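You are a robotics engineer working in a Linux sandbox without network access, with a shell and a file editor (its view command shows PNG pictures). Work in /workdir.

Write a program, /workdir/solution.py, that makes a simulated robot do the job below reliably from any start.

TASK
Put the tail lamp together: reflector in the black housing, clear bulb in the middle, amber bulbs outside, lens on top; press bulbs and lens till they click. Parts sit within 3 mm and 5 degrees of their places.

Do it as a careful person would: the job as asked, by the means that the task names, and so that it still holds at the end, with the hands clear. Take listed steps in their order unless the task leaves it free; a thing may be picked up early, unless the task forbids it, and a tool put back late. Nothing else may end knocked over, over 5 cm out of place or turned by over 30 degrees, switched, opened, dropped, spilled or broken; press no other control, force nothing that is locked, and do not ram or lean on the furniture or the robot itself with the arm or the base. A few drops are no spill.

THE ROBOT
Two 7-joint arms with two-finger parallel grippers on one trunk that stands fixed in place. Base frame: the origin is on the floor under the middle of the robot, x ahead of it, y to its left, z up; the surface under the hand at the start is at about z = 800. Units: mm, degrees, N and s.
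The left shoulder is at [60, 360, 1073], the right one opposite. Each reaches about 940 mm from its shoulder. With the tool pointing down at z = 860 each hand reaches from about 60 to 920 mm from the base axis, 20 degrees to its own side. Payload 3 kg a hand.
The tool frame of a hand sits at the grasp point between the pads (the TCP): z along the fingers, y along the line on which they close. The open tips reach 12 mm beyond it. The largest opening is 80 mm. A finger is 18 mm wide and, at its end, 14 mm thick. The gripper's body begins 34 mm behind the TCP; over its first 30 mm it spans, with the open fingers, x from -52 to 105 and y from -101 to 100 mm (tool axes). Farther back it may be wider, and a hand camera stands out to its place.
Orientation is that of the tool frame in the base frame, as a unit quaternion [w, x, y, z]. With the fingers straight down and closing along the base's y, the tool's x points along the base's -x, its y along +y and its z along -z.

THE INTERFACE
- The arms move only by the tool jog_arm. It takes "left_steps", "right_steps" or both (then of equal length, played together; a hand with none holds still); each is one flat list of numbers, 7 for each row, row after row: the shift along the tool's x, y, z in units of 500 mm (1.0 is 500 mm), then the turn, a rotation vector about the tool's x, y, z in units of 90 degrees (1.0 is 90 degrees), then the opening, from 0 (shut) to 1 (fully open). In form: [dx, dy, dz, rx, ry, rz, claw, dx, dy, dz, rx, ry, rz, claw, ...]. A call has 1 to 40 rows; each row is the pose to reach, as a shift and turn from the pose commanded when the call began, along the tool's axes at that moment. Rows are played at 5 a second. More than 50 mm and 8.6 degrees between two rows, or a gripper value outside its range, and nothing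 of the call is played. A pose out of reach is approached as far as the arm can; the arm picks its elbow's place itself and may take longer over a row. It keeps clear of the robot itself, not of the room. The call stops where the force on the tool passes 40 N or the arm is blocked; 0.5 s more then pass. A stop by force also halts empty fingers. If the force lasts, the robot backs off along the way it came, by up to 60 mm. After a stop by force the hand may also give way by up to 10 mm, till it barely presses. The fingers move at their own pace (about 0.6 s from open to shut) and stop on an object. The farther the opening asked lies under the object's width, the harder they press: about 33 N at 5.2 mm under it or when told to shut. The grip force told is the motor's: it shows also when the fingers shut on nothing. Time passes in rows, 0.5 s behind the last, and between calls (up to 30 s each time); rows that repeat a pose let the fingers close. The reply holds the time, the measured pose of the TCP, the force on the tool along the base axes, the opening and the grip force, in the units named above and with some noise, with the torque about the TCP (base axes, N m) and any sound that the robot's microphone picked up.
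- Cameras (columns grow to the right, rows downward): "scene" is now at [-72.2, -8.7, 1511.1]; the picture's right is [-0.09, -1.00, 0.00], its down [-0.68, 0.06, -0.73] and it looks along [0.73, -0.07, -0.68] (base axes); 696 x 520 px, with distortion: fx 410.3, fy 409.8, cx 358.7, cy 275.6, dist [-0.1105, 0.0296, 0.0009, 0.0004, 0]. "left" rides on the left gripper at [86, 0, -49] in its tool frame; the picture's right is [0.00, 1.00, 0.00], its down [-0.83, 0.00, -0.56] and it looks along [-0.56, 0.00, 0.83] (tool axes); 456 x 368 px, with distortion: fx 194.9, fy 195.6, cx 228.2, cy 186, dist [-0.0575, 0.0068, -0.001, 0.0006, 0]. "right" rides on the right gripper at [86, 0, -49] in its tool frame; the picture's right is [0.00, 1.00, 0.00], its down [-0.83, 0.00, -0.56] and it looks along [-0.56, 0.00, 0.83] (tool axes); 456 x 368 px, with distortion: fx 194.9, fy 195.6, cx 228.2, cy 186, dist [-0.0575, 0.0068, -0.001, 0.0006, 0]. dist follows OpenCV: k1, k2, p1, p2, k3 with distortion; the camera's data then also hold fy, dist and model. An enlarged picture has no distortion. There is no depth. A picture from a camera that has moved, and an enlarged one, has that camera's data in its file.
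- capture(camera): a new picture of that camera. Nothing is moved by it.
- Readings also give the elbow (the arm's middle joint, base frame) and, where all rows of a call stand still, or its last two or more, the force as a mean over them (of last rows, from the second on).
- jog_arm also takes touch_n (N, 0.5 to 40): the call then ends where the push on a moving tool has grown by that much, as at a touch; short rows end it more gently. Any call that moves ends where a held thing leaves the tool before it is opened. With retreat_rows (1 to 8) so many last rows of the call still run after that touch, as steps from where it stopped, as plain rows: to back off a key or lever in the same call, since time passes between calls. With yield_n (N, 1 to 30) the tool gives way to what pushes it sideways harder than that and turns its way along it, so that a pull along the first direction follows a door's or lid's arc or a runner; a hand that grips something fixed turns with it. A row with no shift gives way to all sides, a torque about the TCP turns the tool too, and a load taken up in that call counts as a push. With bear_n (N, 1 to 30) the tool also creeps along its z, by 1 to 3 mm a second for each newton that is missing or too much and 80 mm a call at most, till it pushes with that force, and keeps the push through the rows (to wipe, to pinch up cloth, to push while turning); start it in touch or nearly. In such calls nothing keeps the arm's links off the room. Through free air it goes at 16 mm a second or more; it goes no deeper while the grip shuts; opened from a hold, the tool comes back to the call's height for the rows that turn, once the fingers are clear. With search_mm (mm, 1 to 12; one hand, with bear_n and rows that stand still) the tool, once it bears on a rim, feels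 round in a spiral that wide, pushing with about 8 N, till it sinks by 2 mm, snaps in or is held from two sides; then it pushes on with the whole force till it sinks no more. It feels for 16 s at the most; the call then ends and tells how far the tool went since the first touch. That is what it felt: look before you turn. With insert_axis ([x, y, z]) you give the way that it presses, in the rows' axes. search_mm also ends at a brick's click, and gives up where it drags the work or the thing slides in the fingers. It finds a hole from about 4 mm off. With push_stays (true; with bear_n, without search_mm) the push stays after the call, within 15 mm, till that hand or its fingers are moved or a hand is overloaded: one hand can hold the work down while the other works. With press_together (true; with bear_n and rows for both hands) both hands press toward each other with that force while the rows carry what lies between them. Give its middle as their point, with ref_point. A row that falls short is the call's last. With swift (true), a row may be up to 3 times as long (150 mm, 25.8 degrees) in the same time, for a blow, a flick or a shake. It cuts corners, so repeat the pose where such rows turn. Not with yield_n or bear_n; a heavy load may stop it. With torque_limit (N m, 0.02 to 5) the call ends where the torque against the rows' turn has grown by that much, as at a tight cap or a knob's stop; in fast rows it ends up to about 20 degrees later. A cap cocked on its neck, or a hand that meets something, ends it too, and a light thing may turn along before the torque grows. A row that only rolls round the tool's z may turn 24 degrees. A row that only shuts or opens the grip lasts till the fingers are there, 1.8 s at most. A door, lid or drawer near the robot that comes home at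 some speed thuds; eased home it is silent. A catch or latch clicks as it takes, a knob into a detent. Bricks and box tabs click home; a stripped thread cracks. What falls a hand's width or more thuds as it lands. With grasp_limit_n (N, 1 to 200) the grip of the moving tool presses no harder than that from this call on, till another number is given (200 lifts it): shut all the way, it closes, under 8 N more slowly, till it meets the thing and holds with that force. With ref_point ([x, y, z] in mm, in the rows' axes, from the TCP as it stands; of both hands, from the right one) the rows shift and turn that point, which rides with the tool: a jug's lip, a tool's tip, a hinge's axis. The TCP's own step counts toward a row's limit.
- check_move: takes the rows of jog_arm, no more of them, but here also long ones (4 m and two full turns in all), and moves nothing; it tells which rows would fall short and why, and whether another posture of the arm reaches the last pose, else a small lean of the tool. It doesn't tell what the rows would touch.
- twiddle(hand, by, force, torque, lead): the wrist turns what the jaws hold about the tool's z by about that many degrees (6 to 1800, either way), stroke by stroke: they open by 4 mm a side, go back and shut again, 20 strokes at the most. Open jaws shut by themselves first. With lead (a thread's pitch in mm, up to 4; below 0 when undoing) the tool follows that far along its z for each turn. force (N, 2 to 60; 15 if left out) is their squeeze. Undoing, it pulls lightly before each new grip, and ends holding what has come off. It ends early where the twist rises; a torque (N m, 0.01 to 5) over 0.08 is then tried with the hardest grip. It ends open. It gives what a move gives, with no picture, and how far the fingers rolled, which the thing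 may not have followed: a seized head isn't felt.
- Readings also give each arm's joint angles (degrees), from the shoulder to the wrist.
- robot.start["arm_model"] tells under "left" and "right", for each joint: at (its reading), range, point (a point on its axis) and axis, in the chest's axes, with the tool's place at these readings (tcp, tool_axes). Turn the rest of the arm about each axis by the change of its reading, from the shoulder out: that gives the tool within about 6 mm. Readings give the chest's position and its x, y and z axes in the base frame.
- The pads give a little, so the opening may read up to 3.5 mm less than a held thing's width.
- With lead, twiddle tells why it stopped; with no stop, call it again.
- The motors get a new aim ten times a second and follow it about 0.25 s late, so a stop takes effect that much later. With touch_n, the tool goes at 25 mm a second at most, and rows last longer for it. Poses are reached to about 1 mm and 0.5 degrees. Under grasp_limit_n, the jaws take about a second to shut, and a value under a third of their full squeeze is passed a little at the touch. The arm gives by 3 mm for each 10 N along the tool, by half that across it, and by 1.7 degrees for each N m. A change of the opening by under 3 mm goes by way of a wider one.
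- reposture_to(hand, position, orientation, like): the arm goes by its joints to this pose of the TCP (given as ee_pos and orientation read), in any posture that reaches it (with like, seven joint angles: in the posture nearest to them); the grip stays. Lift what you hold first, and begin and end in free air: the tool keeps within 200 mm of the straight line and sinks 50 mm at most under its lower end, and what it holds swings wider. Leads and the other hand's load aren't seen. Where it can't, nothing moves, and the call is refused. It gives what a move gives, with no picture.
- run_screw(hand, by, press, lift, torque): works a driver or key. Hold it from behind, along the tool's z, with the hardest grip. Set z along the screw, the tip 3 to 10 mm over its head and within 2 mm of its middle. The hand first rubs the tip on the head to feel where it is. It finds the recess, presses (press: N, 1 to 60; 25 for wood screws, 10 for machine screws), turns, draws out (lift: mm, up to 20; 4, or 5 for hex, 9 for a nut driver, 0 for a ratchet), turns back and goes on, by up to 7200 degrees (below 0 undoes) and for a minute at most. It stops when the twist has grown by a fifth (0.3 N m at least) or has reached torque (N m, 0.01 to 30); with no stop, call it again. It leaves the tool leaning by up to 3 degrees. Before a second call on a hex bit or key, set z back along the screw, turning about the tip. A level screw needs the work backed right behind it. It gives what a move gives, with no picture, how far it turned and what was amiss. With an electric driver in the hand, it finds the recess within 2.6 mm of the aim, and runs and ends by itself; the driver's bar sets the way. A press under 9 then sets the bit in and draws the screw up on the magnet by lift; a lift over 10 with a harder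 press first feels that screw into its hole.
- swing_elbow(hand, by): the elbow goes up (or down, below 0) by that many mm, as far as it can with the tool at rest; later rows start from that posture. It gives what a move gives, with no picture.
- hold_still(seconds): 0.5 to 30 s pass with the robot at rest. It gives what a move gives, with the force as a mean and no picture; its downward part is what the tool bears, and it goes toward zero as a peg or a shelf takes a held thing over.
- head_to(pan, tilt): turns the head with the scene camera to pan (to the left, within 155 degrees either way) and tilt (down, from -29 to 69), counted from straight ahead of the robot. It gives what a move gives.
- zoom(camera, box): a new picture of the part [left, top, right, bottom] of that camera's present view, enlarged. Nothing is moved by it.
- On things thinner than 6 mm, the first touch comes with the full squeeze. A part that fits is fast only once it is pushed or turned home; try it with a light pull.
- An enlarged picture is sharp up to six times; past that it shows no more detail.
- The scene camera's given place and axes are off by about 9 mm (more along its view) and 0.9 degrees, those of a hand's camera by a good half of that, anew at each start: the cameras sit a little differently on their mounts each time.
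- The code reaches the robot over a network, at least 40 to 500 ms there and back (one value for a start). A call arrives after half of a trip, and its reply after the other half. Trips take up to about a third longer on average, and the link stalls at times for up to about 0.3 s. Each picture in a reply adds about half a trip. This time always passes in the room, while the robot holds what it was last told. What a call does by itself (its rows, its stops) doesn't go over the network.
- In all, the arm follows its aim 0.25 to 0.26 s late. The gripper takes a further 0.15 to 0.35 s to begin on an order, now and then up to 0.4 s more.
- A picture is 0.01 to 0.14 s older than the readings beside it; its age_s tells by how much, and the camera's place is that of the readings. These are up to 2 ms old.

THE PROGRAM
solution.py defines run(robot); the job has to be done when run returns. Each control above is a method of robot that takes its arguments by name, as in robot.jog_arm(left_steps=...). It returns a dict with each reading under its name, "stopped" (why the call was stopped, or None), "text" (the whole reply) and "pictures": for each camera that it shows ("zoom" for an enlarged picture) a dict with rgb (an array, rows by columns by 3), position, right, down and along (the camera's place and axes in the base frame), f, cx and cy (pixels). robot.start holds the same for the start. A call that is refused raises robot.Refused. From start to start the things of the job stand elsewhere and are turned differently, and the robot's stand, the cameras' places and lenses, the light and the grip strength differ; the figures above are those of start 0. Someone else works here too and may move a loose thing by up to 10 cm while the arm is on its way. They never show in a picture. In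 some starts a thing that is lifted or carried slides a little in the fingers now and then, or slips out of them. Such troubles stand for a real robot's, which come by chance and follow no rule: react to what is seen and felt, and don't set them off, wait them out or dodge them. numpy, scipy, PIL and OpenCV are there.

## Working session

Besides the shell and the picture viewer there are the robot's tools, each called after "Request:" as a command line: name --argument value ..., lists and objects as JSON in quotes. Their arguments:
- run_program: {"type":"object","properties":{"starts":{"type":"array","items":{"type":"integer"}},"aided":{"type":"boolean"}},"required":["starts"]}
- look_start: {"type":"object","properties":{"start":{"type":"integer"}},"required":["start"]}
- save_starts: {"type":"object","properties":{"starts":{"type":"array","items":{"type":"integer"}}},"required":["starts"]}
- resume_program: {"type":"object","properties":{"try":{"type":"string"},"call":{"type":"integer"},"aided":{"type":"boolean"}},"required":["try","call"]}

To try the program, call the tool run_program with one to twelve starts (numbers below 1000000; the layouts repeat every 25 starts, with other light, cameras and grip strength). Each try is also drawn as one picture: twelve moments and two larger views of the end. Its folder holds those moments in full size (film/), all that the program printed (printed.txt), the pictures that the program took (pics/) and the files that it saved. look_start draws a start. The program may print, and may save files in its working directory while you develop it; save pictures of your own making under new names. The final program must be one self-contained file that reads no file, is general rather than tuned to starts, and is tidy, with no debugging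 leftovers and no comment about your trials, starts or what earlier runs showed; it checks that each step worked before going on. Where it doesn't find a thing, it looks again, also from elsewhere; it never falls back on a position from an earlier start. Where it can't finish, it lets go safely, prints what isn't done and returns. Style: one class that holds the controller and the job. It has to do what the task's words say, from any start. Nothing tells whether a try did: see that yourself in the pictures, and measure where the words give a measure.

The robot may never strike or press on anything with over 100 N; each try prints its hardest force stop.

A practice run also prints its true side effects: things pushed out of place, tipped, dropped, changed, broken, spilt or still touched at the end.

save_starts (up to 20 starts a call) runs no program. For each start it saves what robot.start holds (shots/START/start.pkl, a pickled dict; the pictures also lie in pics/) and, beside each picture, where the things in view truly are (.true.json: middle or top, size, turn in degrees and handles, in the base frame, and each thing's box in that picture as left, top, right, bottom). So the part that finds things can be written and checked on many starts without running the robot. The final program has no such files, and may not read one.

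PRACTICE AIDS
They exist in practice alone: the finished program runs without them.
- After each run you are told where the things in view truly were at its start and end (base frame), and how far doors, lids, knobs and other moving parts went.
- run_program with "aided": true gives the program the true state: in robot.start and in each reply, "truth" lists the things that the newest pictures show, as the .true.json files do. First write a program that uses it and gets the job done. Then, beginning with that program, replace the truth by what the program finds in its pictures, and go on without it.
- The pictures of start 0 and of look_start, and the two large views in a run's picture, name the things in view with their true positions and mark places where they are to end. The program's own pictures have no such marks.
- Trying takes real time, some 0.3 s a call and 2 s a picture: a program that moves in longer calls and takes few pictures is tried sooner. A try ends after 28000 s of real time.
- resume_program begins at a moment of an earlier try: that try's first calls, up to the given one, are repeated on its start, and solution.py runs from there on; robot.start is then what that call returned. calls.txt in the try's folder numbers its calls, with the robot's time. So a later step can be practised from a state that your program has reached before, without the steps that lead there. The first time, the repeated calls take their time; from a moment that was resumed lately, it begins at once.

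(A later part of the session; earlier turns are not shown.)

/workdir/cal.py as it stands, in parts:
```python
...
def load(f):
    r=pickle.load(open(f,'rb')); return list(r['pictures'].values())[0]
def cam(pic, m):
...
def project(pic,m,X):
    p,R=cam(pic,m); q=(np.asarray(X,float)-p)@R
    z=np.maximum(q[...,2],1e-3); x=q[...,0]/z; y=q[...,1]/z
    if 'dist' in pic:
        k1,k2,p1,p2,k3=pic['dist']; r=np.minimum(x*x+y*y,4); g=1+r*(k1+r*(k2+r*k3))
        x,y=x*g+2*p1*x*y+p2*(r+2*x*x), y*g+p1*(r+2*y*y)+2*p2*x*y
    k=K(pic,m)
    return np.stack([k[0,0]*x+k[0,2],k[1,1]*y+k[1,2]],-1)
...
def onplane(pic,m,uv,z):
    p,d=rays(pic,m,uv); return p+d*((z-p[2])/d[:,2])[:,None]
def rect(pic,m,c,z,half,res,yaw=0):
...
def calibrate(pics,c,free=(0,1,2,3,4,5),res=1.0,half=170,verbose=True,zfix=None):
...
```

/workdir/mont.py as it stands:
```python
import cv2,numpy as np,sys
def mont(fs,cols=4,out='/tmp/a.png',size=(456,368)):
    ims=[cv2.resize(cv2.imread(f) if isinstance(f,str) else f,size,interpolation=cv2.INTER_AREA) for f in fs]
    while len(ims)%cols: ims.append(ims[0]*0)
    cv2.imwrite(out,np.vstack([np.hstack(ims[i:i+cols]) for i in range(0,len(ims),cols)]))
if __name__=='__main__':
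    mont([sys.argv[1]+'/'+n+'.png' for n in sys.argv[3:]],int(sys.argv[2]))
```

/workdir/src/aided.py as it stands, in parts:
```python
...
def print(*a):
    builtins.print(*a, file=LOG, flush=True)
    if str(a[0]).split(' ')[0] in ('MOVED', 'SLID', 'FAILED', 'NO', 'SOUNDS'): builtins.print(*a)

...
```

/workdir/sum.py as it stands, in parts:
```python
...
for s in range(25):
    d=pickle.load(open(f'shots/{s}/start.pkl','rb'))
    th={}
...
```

View /tmp/a1.png

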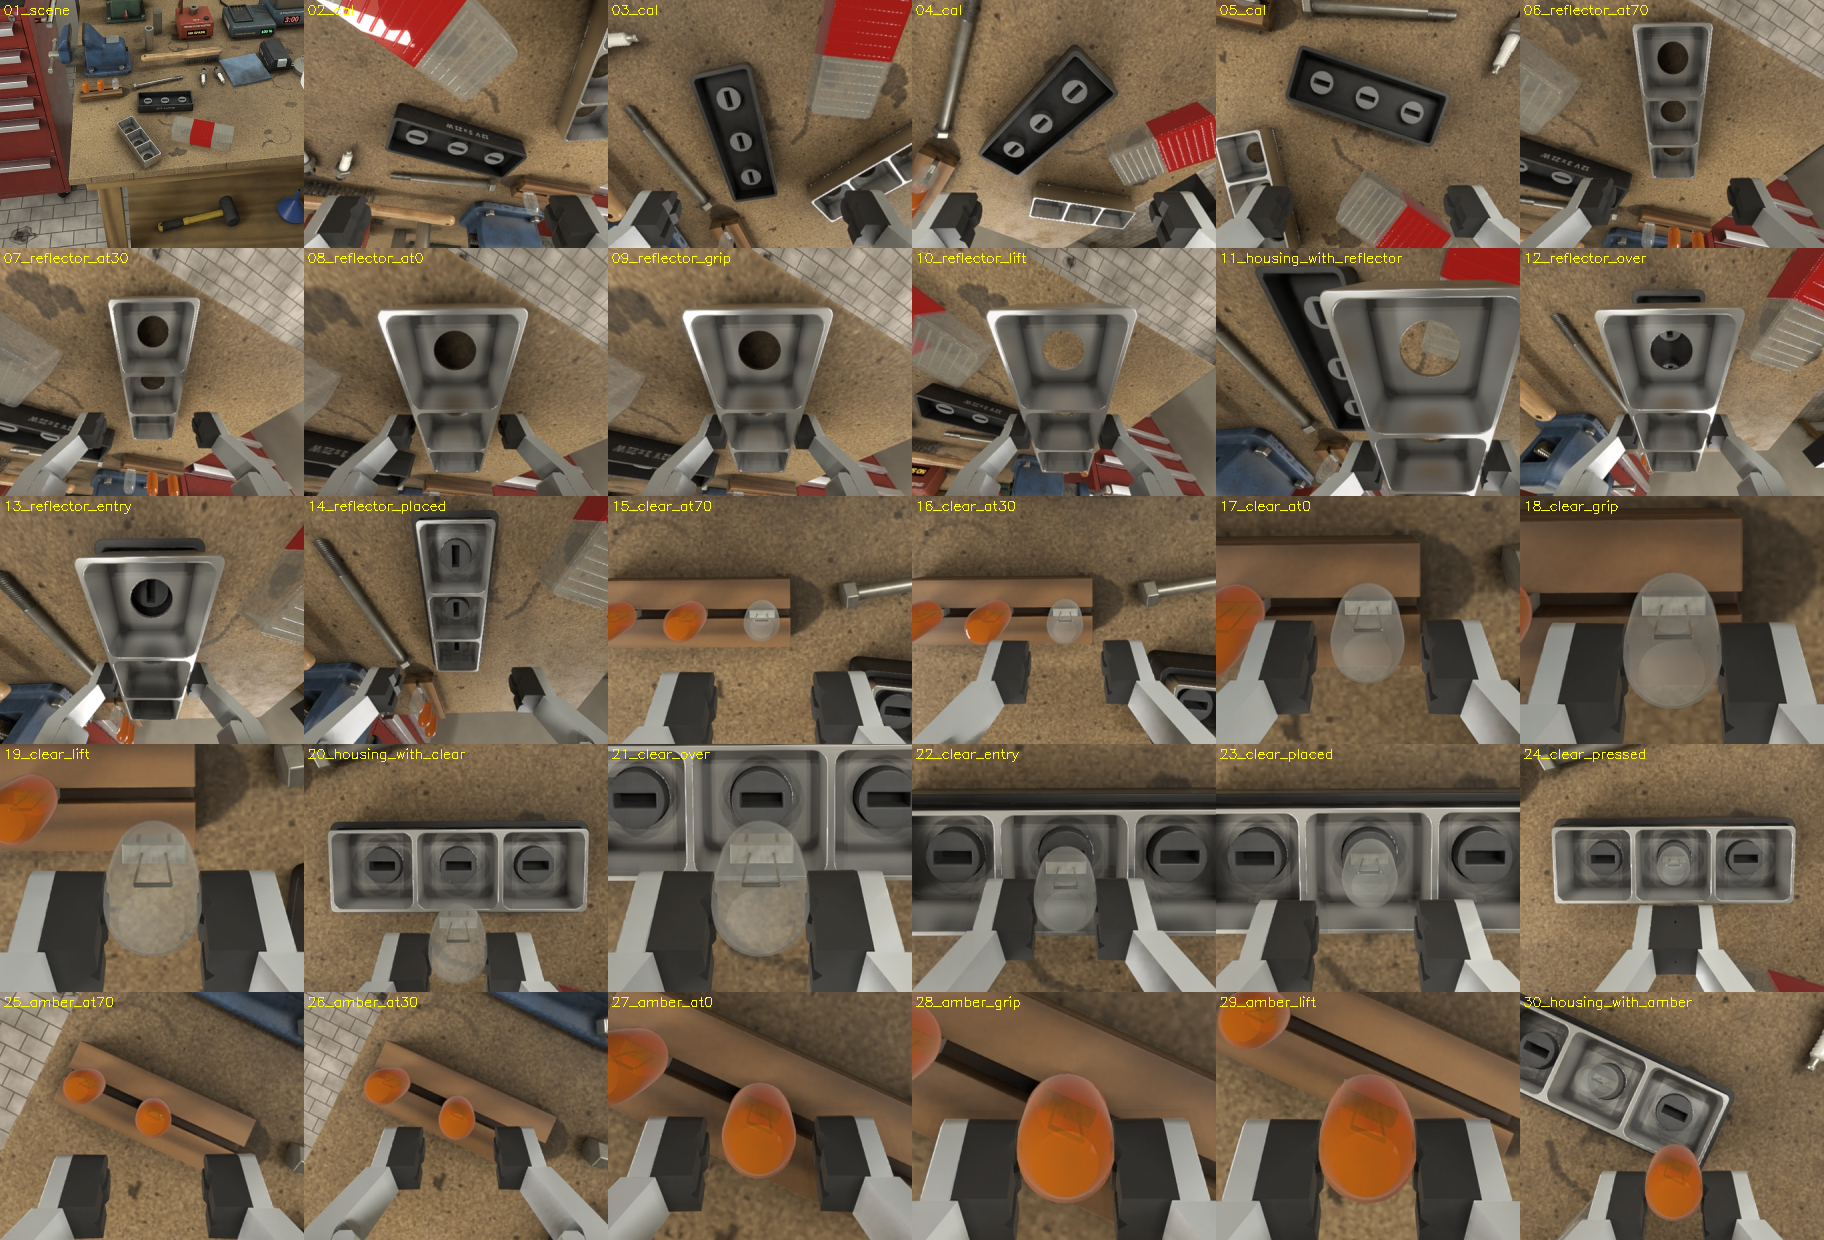

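View /tmp/a2.png

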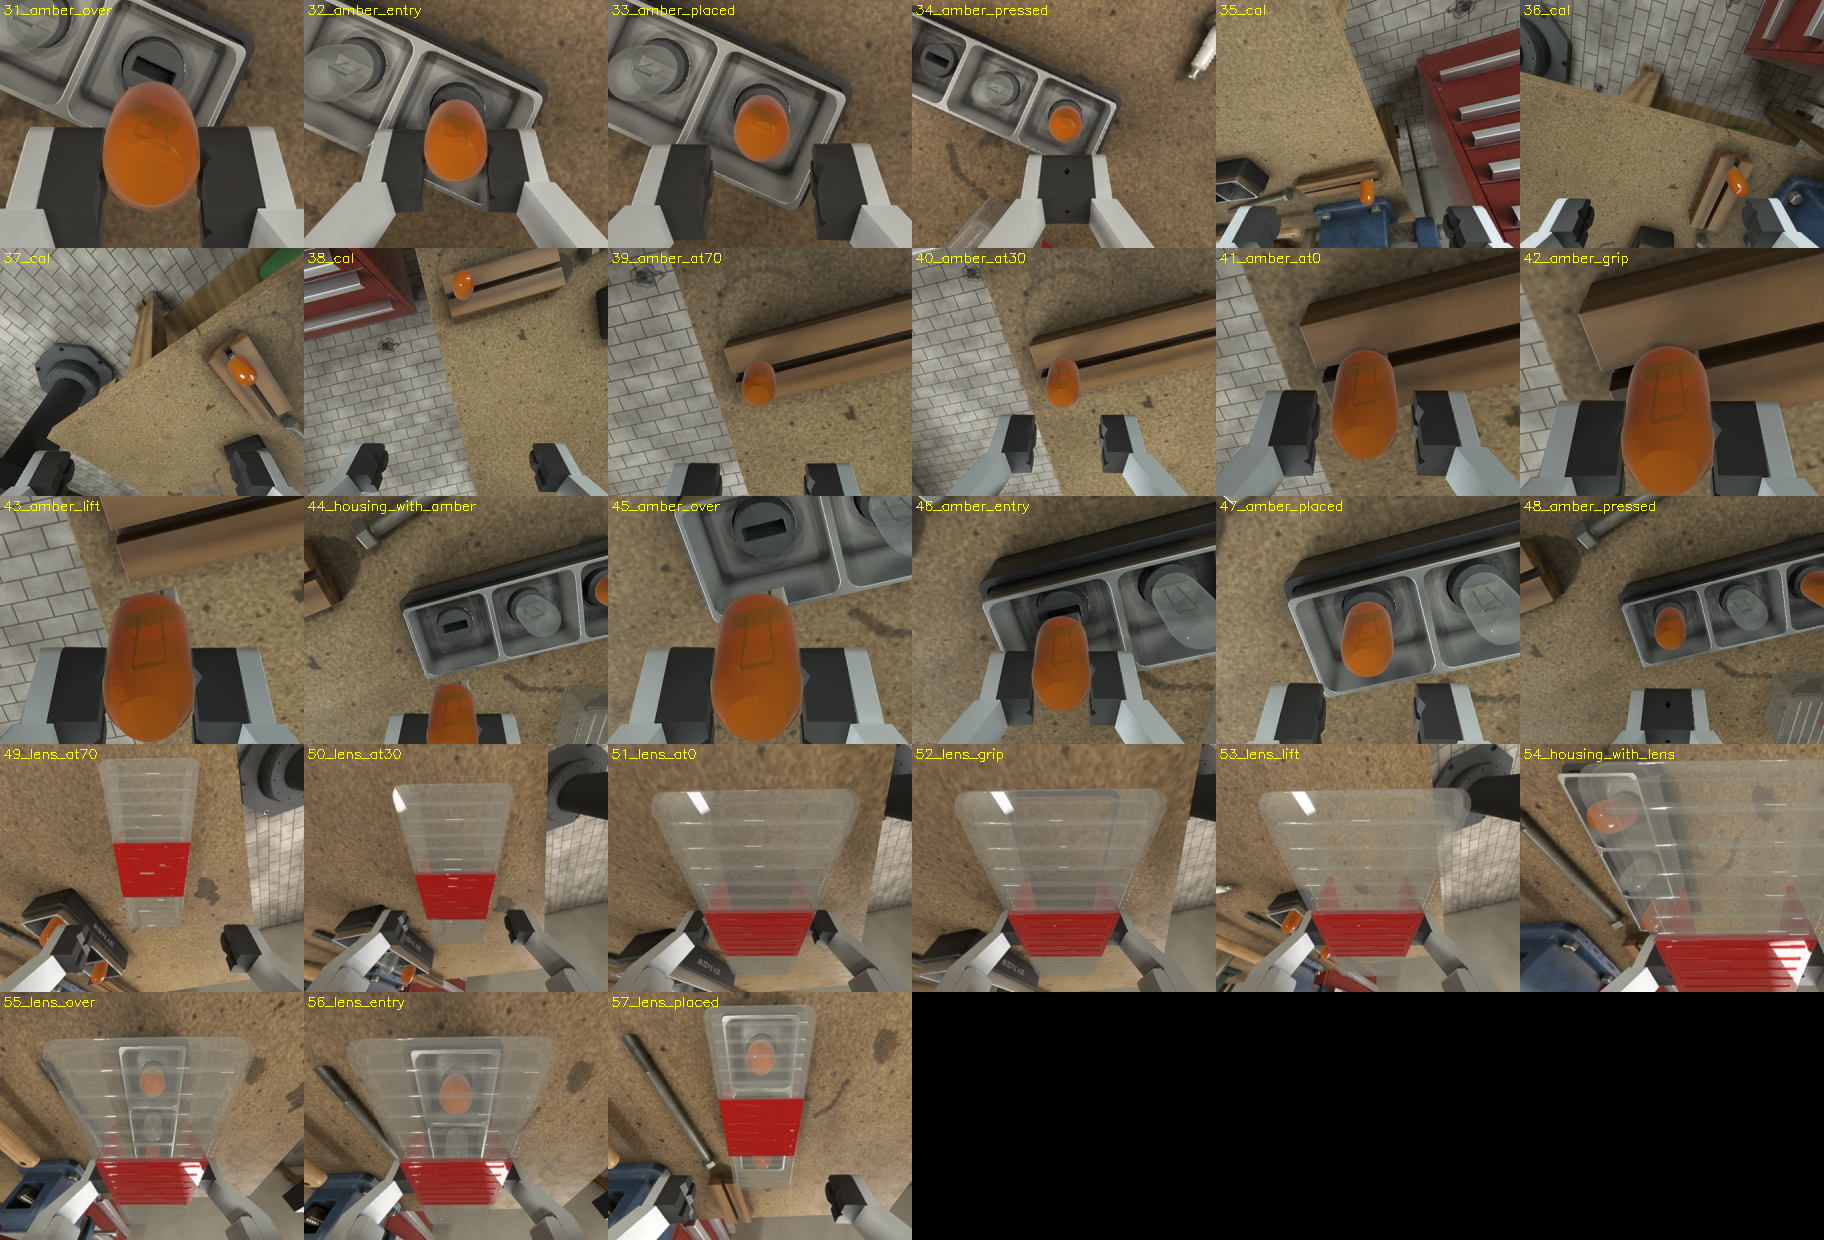

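```bash
cd /workdir && cat > ds.py <<'EOF'
import pickle,glob,numpy as np
RUNS=['runs/013_start9']+sorted(glob.glob('runs/014_*'))
def views(run,pat=''):
    out=[]
    for f in sorted(glob.glob(run+'/v*.pkl')):
        if any(p in f.split('/')[-1] for p in pat.split('|')):
            d=pickle.load(open(f,'rb')); d['file']=f; out.append(d)
    return out
def truth(d,name): return [t for t in d['truth'] or [] if t['name']==name]
EOF
python - <<'EOF'
import pickle,cv2,numpy as np
from cal import *
from mont import mont
ims=[]
for s in range(25):
    st=pickle.load(open(f'shots/{s}/start.pkl','rb')); p=st['pictures']['scene']
    im,ok,X=rect(p,np.zeros(7),(680,-90),812,(420,290),2.2,yaw=-90)
    im=im[::-1,:,::-1].copy(); cv2.putText(im,str(s),(3,14),0,.5,(0,255,255),1); ims.append(im)
mont(ims,5,size=ims[0].shape[1::-1])
EOF
```

```text
(no output)
```

View /tmp/a.png

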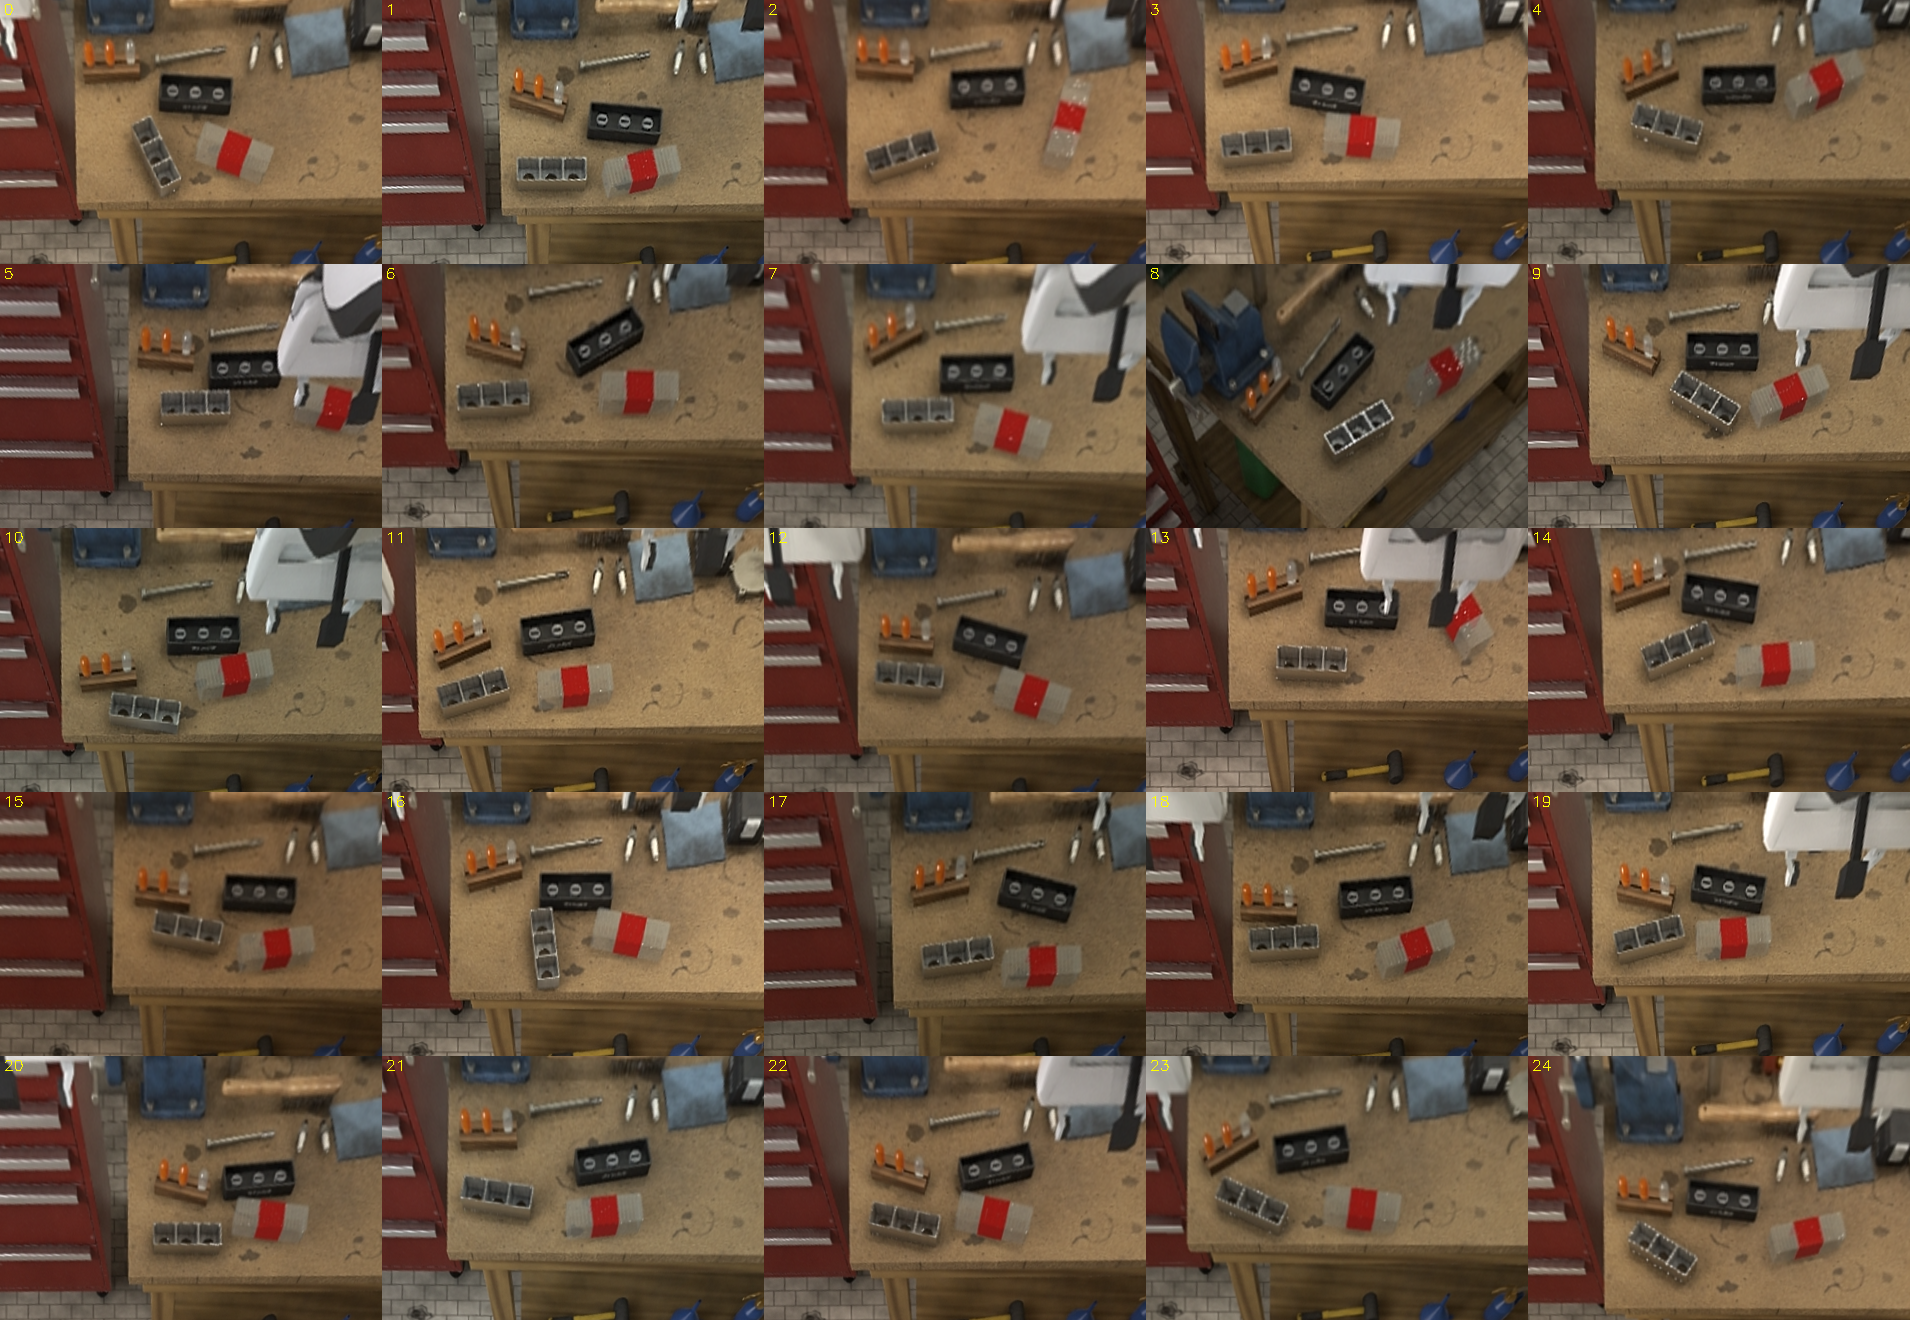

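```bash
cd /workdir && python - <<'EOF'
from ds import *
from cal import *
M={}
for r in RUNS:
    V=views(r,'_cal')
    for h in ('right','left'):
        P=[v['view'] for v in V if v['hand']==h]
        if not P: continue
        c=onplane(P[0],np.zeros(7),[[228,186]],800)[0]
        cs=[onplane(p,np.zeros(7),[[228,186]],800)[0] for p in P]; c=np.mean(cs,0)
        try:
            m,z=calibrate(P,c,verbose=False); m2,_=calibrate(P,c,verbose=False,zfix=800.)
            print(r[5:],h[0],m[:6].round(2),round(z,1),'|',m2[:6].round(2)); M[r,h]=m2[:6]
        except Exception as e: print(r,h,e)
pickle.dump(M,open('mounts.pkl','wb'))
EOF
```

```text
013_start9 r [ -3.6    6.29 165.06  10.05   2.77  16.47] 789.8 | [ 3.94 -0.7   0.29  0.15 -0.32  0.26]
013_start9 l [-3.16  2.3   9.39  0.17  0.24  0.05] 800.5 | [-2.87  2.29 10.64  0.21  0.18  0.14]
014_start100 r [ 1.77  1.23 13.94 -0.12 -0.61  0.37] 800.1 | [ 1.74  1.22 14.28 -0.11 -0.61  0.39]
014_start100 l [ 0.91 -5.11  6.74 -0.03  0.09 -0.12] 801.1 | [ 1.55 -5.01  9.28  0.09 -0.05  0.15]
014_start101 r [  0.13  -1.43 -11.76   0.04  -0.35   0.41] 800.4 | [ -0.02  -1.34 -10.55   0.1   -0.32   0.38]
014_start102 r [ 0.44  1.19  9.46 -0.03 -0.33 -0.32] 800.3 | [ 0.11  1.13  8.28 -0.01 -0.24 -0.6 ]
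014_start103 r [ 1.94 -1.4   2.38  0.44  0.03 -0.19] 800.1 | [ 1.9  -1.41  2.49  0.44  0.03 -0.2 ]
014_start103 l [-3.23  0.79 14.6  -0.03  0.14  0.21] 800.6 | [-2.98  0.72 15.81  0.02  0.08  0.32]
014_start104 r [-0.64  2.02  9.17  0.41  0.27 -0.18] 799.3 | [-0.88  2.25  6.1   0.38  0.34 -0.22]
014_start104 l [ 3.200e-01  2.180e+00  1.612e+01 -2.400e-01 -1.000e-02 -1.300e-01] 800.5 | [ 0.57  2.11 17.34 -0.21 -0.06 -0.06]
014_start105 r [ 3.63 -2.45  3.11  0.32  0.53  0.29] 800.4 | [ 3.49 -2.63  2.92  0.32  0.56  0.23]
014_start106 r [-0.32  2.94  4.48 -0.02 -0.05 -0.2 ] 800.4 | [-0.47  2.88  5.01  0.   -0.02 -0.22]
014_start106 l [ 3.36 -0.73  6.33 -0.04  0.29 -0.16] 800.7 | [ 3.54 -0.75  8.13  0.02  0.25 -0.07]
014_start107 r [-1.6  -3.35  0.31 -0.28 -0.12 -0.12] 800.3 | [-1.63 -3.42  0.94 -0.27 -0.12 -0.13]
014_start107 l [ 2.96  6.98  5.45 -0.03 -0.2   0.54] 801.0 | [ 3.36  7.01  9.82  0.1  -0.29  0.72]
014_start108 r [ 1.02  2.83  1.73  0.27  0.52 -0.35] 799.7 | [ 1.1   2.9   1.5   0.26  0.51 -0.34]
014_start110 r [ 1.46  1.31  2.17  0.43  0.07 -0.26] 801.4 | [ 1.06  1.06  4.59  0.5   0.15 -0.4 ]
014_start111 r [-5.46  3.79  9.5   0.01 -0.29 -0.3 ] 799.3 | [-5.39  4.12  1.91  0.01 -0.35  0.1 ]
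014_start111 l [-4.78  0.17 -5.93  0.26 -0.34  0.23] 801.5 | [-4.46 -0.27 -3.94  0.31 -0.4   0.33]
014_start112 r [-4.47 -1.13 -2.12 -0.01  0.01  0.09] 800.2 | [-4.51 -1.2  -1.45 -0.01  0.02  0.1 ]
```

```bash
cd /workdir && cat > gold.py <<'EOF'
from ds import *
from cal import *
import sys
M0=pickle.load(open('mounts.pkl','rb'))
def gold(pics,m,c=(700,-60),half=(200,300),res=0.8,free_z=False):
    m=np.r_[m,0]; z=800.
    for it,reach in enumerate([8,3,2]):
        ims=[]
        for p in pics:
            im,ok,X=rect(p,m,c,z,half,res)
            d=X-p['position']; ok&=(np.hypot(d[...,0],d[...,1])<1.5*abs(d[...,2]))&(d@p['along']>0)
            g=np.log(cv2.cvtColor(im,cv2.COLOR_RGB2GRAY).astype(np.float32)+20)
            g=cv2.GaussianBlur(g,(0,0),0.9)-cv2.GaussianBlur(g,(0,0),4)
            f=im.astype(float)+5; wood=(f[...,0]>f[...,2]*1.2)&(f[...,0]<f[...,1]*1.45)&(f[...,1]>45)
            ok=cv2.erode(ok.astype(np.uint8),np.ones((29,29)))&(cv2.blur(wood.astype(np.float32),(29,29))>.97)
            ims.append((np.clip(g,-.08,.08),ok))
        Ms=[]; w=14; s=int(reach/res)
        for i in range(len(pics)):
            for j in range(i+1,len(pics)):
                A,B=[],[]
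                both=ims[i][1]&ims[j][1]
                for y in range(w+s,X.shape[0]-w-s,22):
                    for x in range(w+s,X.shape[1]-w-s,22):
                        if not both[y,x]: continue
                        cc=cv2.matchTemplate(ims[j][0][y-w-s:y+w+s+1,x-w-s:x+w+s+1],ims[i][0][y-w:y+w+1,x-w:x+w+1],cv2.TM_CCOEFF_NORMED)
                        _,v,_,(a,b)=cv2.minMaxLoc(cc)
                        if v<0.6 or a in(0,2*s) or b in(0,2*s): continue
                        da=.5*(cc[b,a-1]-cc[b,a+1])/(cc[b,a-1]-2*v+cc[b,a+1]); db=.5*(cc[b-1,a]-cc[b+1,a])/(cc[b-1,a]-2*v+cc[b+1,a])
                        A.append(X[y,x]); B.append(X[y,x]+[(a+da-s)*res,(b+db-s)*res,0])
                if A: Ms.append((i,j,project(pics[i],m,np.array(A)),project(pics[j],m,np.array(B))))
        def f(v):
            mm=np.r_[v[:6],0]; zz=v[6] if free_z else 800.
            return np.concatenate([(onplane(pics[i],mm,a,zz)-onplane(pics[j],mm,b,zz))[:,:2].ravel() for i,j,a,b in Ms]+[[1e-3*(v[6]-800)]])
        v=np.r_[m[:6],z]
        for sc in ([1,.3] if it==0 else [.2]):
            r=least_squares(f,v,loss='cauchy',f_scale=sc); v=r.x
        m=np.r_[v[:6],0]; z=v[6] if free_z else 800.
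    return m[:6],z,len(r.fun)//2,np.median(abs(r.fun))
if __name__=='__main__':
    G={}
    for (r,h),m in M0.items():
        P=[v['view'] for v in views(r,'_cal|at70|housing_with|pressed|reflector_at30|lens_at30|reflector_lift|reflector_placed|lens_placed') if v['hand']==h]
        g=gold(P,m); g2=gold(P,g[0],free_z=True); G[r,h]=g[0]
        print(r[5:],h[0],len(P),m.round(1),g[0].round(2),g[2],round(g[3],2),'| free',g2[0][:3].round(1),round(g2[1],2),flush=True)
    pickle.dump(G,open('gold.pkl','wb'))
EOF
time python gold.py
```

```text
013_start9 r 20 [ 3.9 -0.7  0.3  0.2 -0.3  0.3] [ 3.53 -1.05  1.03  0.03 -0.21  0.09] 2310 0.13 | free [ 3.6 -0.7  0.5] 800.55
013_start9 l 7 [-2.9  2.3 10.6  0.2  0.2  0.1] [-3.64  1.96 10.38  0.13  0.39 -0.24] 781 0.15 | free [-3.7  2.1  9.9] 800.54
014_start100 r 19 [ 1.7  1.2 14.3 -0.1 -0.6  0.4] [ 1.76  1.1  10.37 -0.14 -0.61  0.34] 2317 0.16 | free [ 1.8  1.2 10.1] 800.29
014_start100 l 7 [ 1.6 -5.   9.3  0.1 -0.   0.1] [ 1.48 -5.26  4.85  0.05 -0.04  0.05] 882 0.13 | free [ 1.2 -5.   3.9] 801.08
014_start101 r 25 [ -0.   -1.3 -10.6   0.1  -0.3   0.4] [ -0.14  -1.8  -12.12   0.02  -0.32   0.45] 5465 0.15 | free [  0.   -1.4 -12.8] 800.72
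014_start102 r 8 [ 0.1  1.1  8.3 -0.  -0.2 -0.6] [ 0.41  0.84  6.95 -0.08 -0.33 -0.36] 801 0.13 | free [0.4 1.  6.7] 800.31
014_start103 r 13 [ 1.9 -1.4  2.5  0.4  0.  -0.2] [ 2.05 -1.65 -2.54  0.4   0.   -0.33] 1640 0.16 | free [ 2.2 -1.5 -2.9] 800.4
014_start103 l 13 [-3.   0.7 15.8  0.   0.1  0.3] [-2.93  0.57 13.6  -0.02  0.06  0.27] 1657 0.13 | free [-2.9  0.7 13.1] 800.6
014_start104 r 19 [-0.9  2.2  6.1  0.4  0.3 -0.2] [-1.11  2.49  4.23  0.44  0.38 -0.14] 2831 0.16 | free [-1.2  2.4  4.5] 799.67
014_start104 l 7 [ 0.6  2.1 17.3 -0.2 -0.1 -0.1] [ 3.50e-01  1.85e+00  1.32e+01 -2.90e-01  1.00e-02 -2.40e-01] 1000 0.13 | free [ 0.2  2.  12.7] 800.56
014_start105 r 8 [ 3.5 -2.6  2.9  0.3  0.6  0.2] [ 3.84 -2.75  2.58  0.29  0.47  0.31] 770 0.1 | free [ 3.8 -2.5  2.3] 800.41
014_start106 r 19 [-0.5  2.9  5.   0.  -0.  -0.2] [-0.58  2.74  5.38 -0.03 -0.03 -0.05] 2258 0.15 | free [-0.5  2.9  5.1] 800.32
014_start106 l 7 [ 3.5 -0.8  8.1  0.   0.3 -0.1] [ 3.29 -0.88  2.02 -0.03  0.34 -0.3 ] 848 0.11 | free [ 3.2 -0.8  1.1] 801.0
014_start107 r 19 [-1.6 -3.4  0.9 -0.3 -0.1 -0.1] [-1.88 -3.75 -2.02 -0.33 -0.07 -0.12] 3220 0.13 | free [-1.8 -3.5 -2.5] 800.52
014_start107 l 7 [ 3.4  7.   9.8  0.1 -0.3  0.7] [ 2.82  6.64  4.45 -0.04 -0.12  0.3 ] 935 0.16 | free [2.6 6.6 3.4] 801.13
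014_start108 r 24 [ 1.1  2.9  1.5  0.3  0.5 -0.3] [ 1.1   3.03  0.52  0.28  0.51 -0.25] 4027 0.13 | free [1.1 3.  0.6] 799.87
014_start110 r 22 [ 1.1  1.1  4.6  0.5  0.2 -0.4] [ 0.8   0.75  1.83  0.41  0.22 -0.34] 4023 0.19 | free [0.9 1.1 1.1] 800.83
014_start111 r 19 [-5.4  4.1  1.9  0.  -0.4  0.1] [-5.22  3.51 -0.15 -0.17 -0.37  0.03] 2493 0.16 | free [-5.3  3.5  0. ] 799.84
014_start111 l 7 [-4.5 -0.3 -3.9  0.3 -0.4  0.3] [-4.17 -0.2  -3.25  0.32 -0.46  0.35] 987 0.16 | free [-4.3  0.1 -4.4] 801.25
014_start112 r 22 [-4.5 -1.2 -1.5 -0.   0.   0.1] [-4.17 -1.35 -4.53 -0.05 -0.07  0.17] 4469 0.1 | free [-4.2 -1.3 -4.6] 800.12
real	4m10.456s
user	4m45.680s
sys	0m6.459s
```

```bash
cd /workdir && cat > objview.py <<'EOF'
from ds import *
from cal import *
from mont import mont
G=pickle.load(open('gold.pkl','rb'))
def run_of(v): return v['file'].rsplit('/',1)[0]
def mount(v): return G[run_of(v),v['hand']]
def plane(v,name,z,half=(90,38),res=0.2,k=0):
    t=truth(v,name)[k]
    im,ok,X=rect(v['view'],mount(v),t['centre'],z,half,res,t['yaw'])
    im=(255*(im/255.)**.75).astype(np.uint8)[...,::-1].copy()
    for x in range(-90,91,10): cv2.line(im,(int((x+half[0])/res),0),(int((x+half[0])/res),12 if x else 24),(0,255,255))
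    for y in range(-30,31,10): cv2.line(im,(0,int((y+half[1])/res)),(12 if y else 24,int((y+half[1])/res)),(0,255,255))
    return im
if __name__=='__main__':
    r='runs/014_start101'
    ims=[plane(v,'tail lamp housing',824) for v in views(r,'v04_cal|v05_cal')]
    ims+=[plane(v,'lamp reflector',826) for v in views(r,'reflector_at70|reflector_at30')]
    ims+=[plane(v,'tail lamp lens',831) for v in views(r,'lens_at70|lens_at30')][:2]
    ims+=[plane(v,'lamp reflector',834) for v in views(r,'housing_with_clear|reflector_placed')]
    mont(ims,2,size=ims[0].shape[1::-1])
    print([(t['name'],t['size']) for t in views(r,'scene')[0]['truth']])
EOF
python objview.py
```

```text
[('tail lamp housing', [160.0, 58.0, 24.0]), ('lamp reflector', [151.0, 49.0, 26.0]), ('amber bulb', [20.0, 20.0, 41.0]), ('clear bulb', [20.0, 20.0, 41.0]), ('amber bulb', [20.0, 20.0, 41.0]), ('tail lamp lens', [160.0, 58.0, 31.0])]
```

View /tmp/a.png

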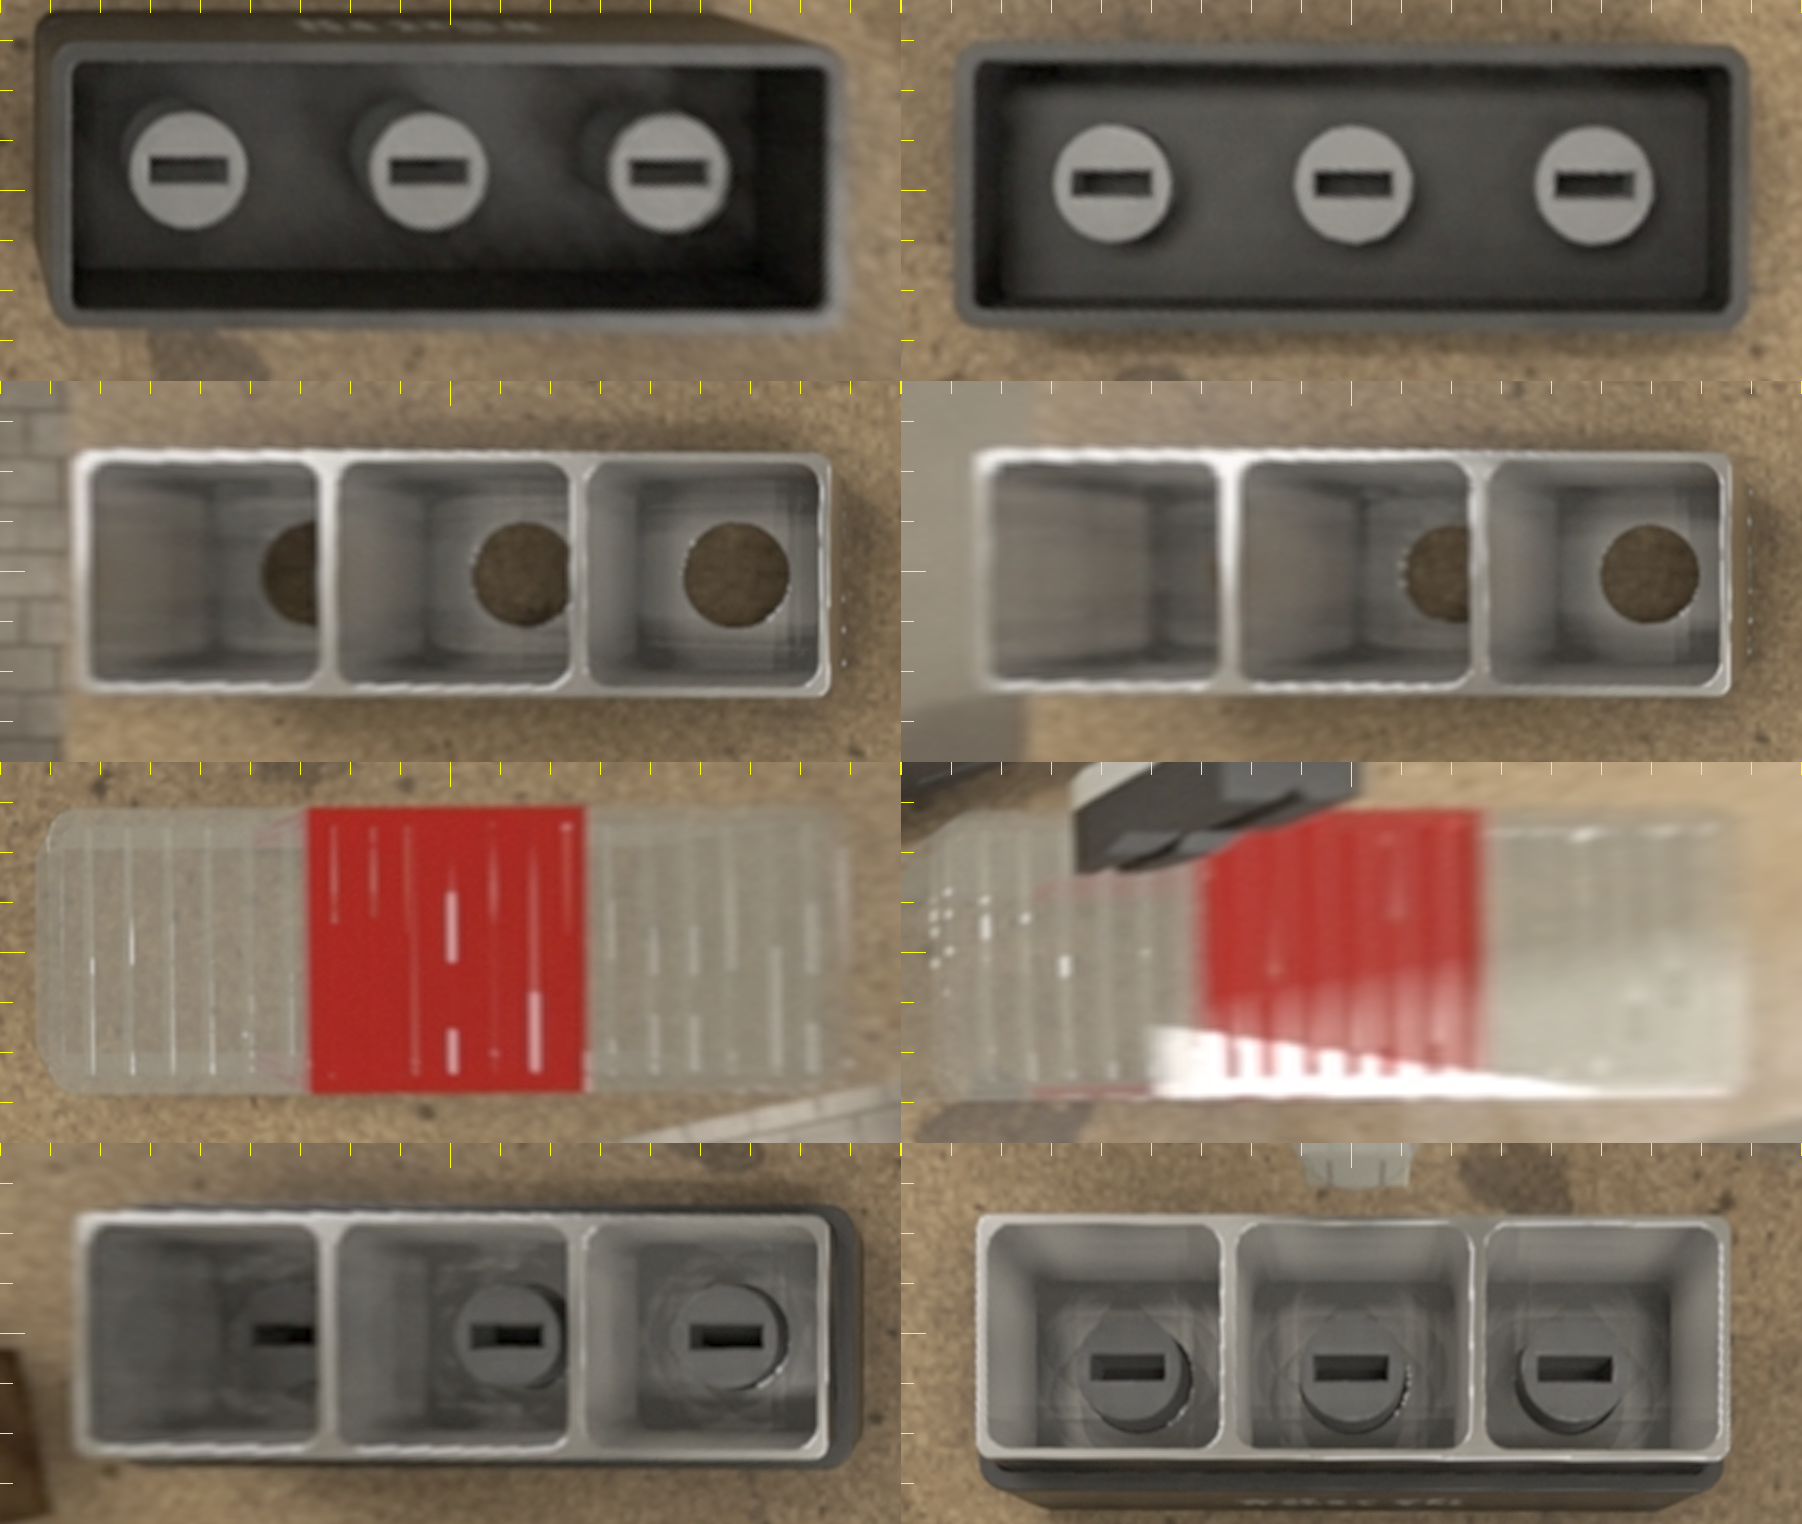

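```bash
cd /workdir && python - <<'EOF'
from objview import *
ims=[]
for r in RUNS:
    for v in views(r,'clear_lift|amber_lift'):
        print(r[5:],v['file'][-18:-4],v['hand'][0],round(v['aim']['pitch']),round(v['held']['twist']),end=' | ')
    print()
def vert(v,name,res=0.1):
    t=min(truth(v,name),key=lambda t:np.linalg.norm(np.array(t['centre'])-v['tool'][0]))
    a=np.radians(t['yaw']); u=np.array([np.cos(a),np.sin(a),0])
    gx,gz=np.meshgrid(np.arange(-15,15,res),np.arange(48,-8,-res))
    X=np.array([*t['centre'][:2],t['centre'][2]-20.5])+gx[...,None]*u+gz[...,None]*[0,0,1]
    uv=project(v['view'],mount(v),X).astype(np.float32)
    im=cv2.remap(v['view']['rgb'],uv[...,0],uv[...,1],cv2.INTER_CUBIC)[...,::-1].copy()
    for z in range(0,46,5): cv2.line(im,(0,int((48-z)/res)),(10 if z%10 else 20,int((48-z)/res)),(0,255,255))
    for x in range(-10,11,5): cv2.line(im,(int((x+15)/res),0),(int((x+15)/res),10),(0,255,255))
    return im
L=[v for r in RUNS for v in views(r,'clear_lift|amber_lift')]
L.sort(key=lambda v:-v['aim']['pitch'])
C=[v for v in L if 'clear' in v['tag']][:3]+[v for v in L if 'amber' in v['tag']][:3]
a=np.hstack([vert(v,'clear bulb' if 'clear' in v['tag'] else 'amber bulb') for v in C])
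b=np.hstack([v['view']['rgb'][:,78:378,::-1] for v in C])
cv2.imwrite('/tmp/a.png',np.vstack([a,b]))
EOF
```

```text
013_start9 v20_clear_lift r -25 60 | 013_start9 v30_amber_lift r -35 55 | 013_start9 v44_amber_lift l -30 -90 | 
014_start100 v19_clear_lift r -30 -90 | 014_start100 v29_amber_lift r -35 65 | 014_start100 v43_amber_lift l -15 -75 | 
014_start101 v19_clear_lift r -15 -90 | 014_start101 v29_amber_lift r -15 -90 | 014_start101 v39_amber_lift r -15 -90 | 

014_start103 v23_clear_lift l -20 -80 | 014_start103 v33_amber_lift l -25 -80 | 014_start103 v43_amber_lift l -15 -90 | 
014_start104 v19_clear_lift r -30 -90 | 014_start104 v29_amber_lift r -30 85 | 014_start104 v43_amber_lift l -25 -90 | 

014_start106 v19_clear_lift r -15 -90 | 014_start106 v29_amber_lift r -35 -90 | 014_start106 v43_amber_lift l -30 -70 | 
014_start107 v19_clear_lift r -30 -90 | 014_start107 v29_amber_lift r -30 -90 | 014_start107 v43_amber_lift l -15 -90 | 
014_start108 v21_clear_lift r -15 -75 | 014_start108 v31_amber_lift r -15 -75 | 014_start108 v41_amber_lift r -15 -80 | 
014_start110 v19_clear_lift r -15 -90 | 014_start110 v29_amber_lift r -15 -90 | 014_start110 v39_amber_lift r -15 -90 | 
014_start111 v19_clear_lift r -15 -90 | 014_start111 v29_amber_lift r -20 -90 | 014_start111 v43_amber_lift l -15 -90 | 
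014_start112 v19_clear_lift r -15 -90 | 014_start112 v29_amber_lift r -15 -90 | 014_start112 v39_amber_lift r -15 70 | 
```

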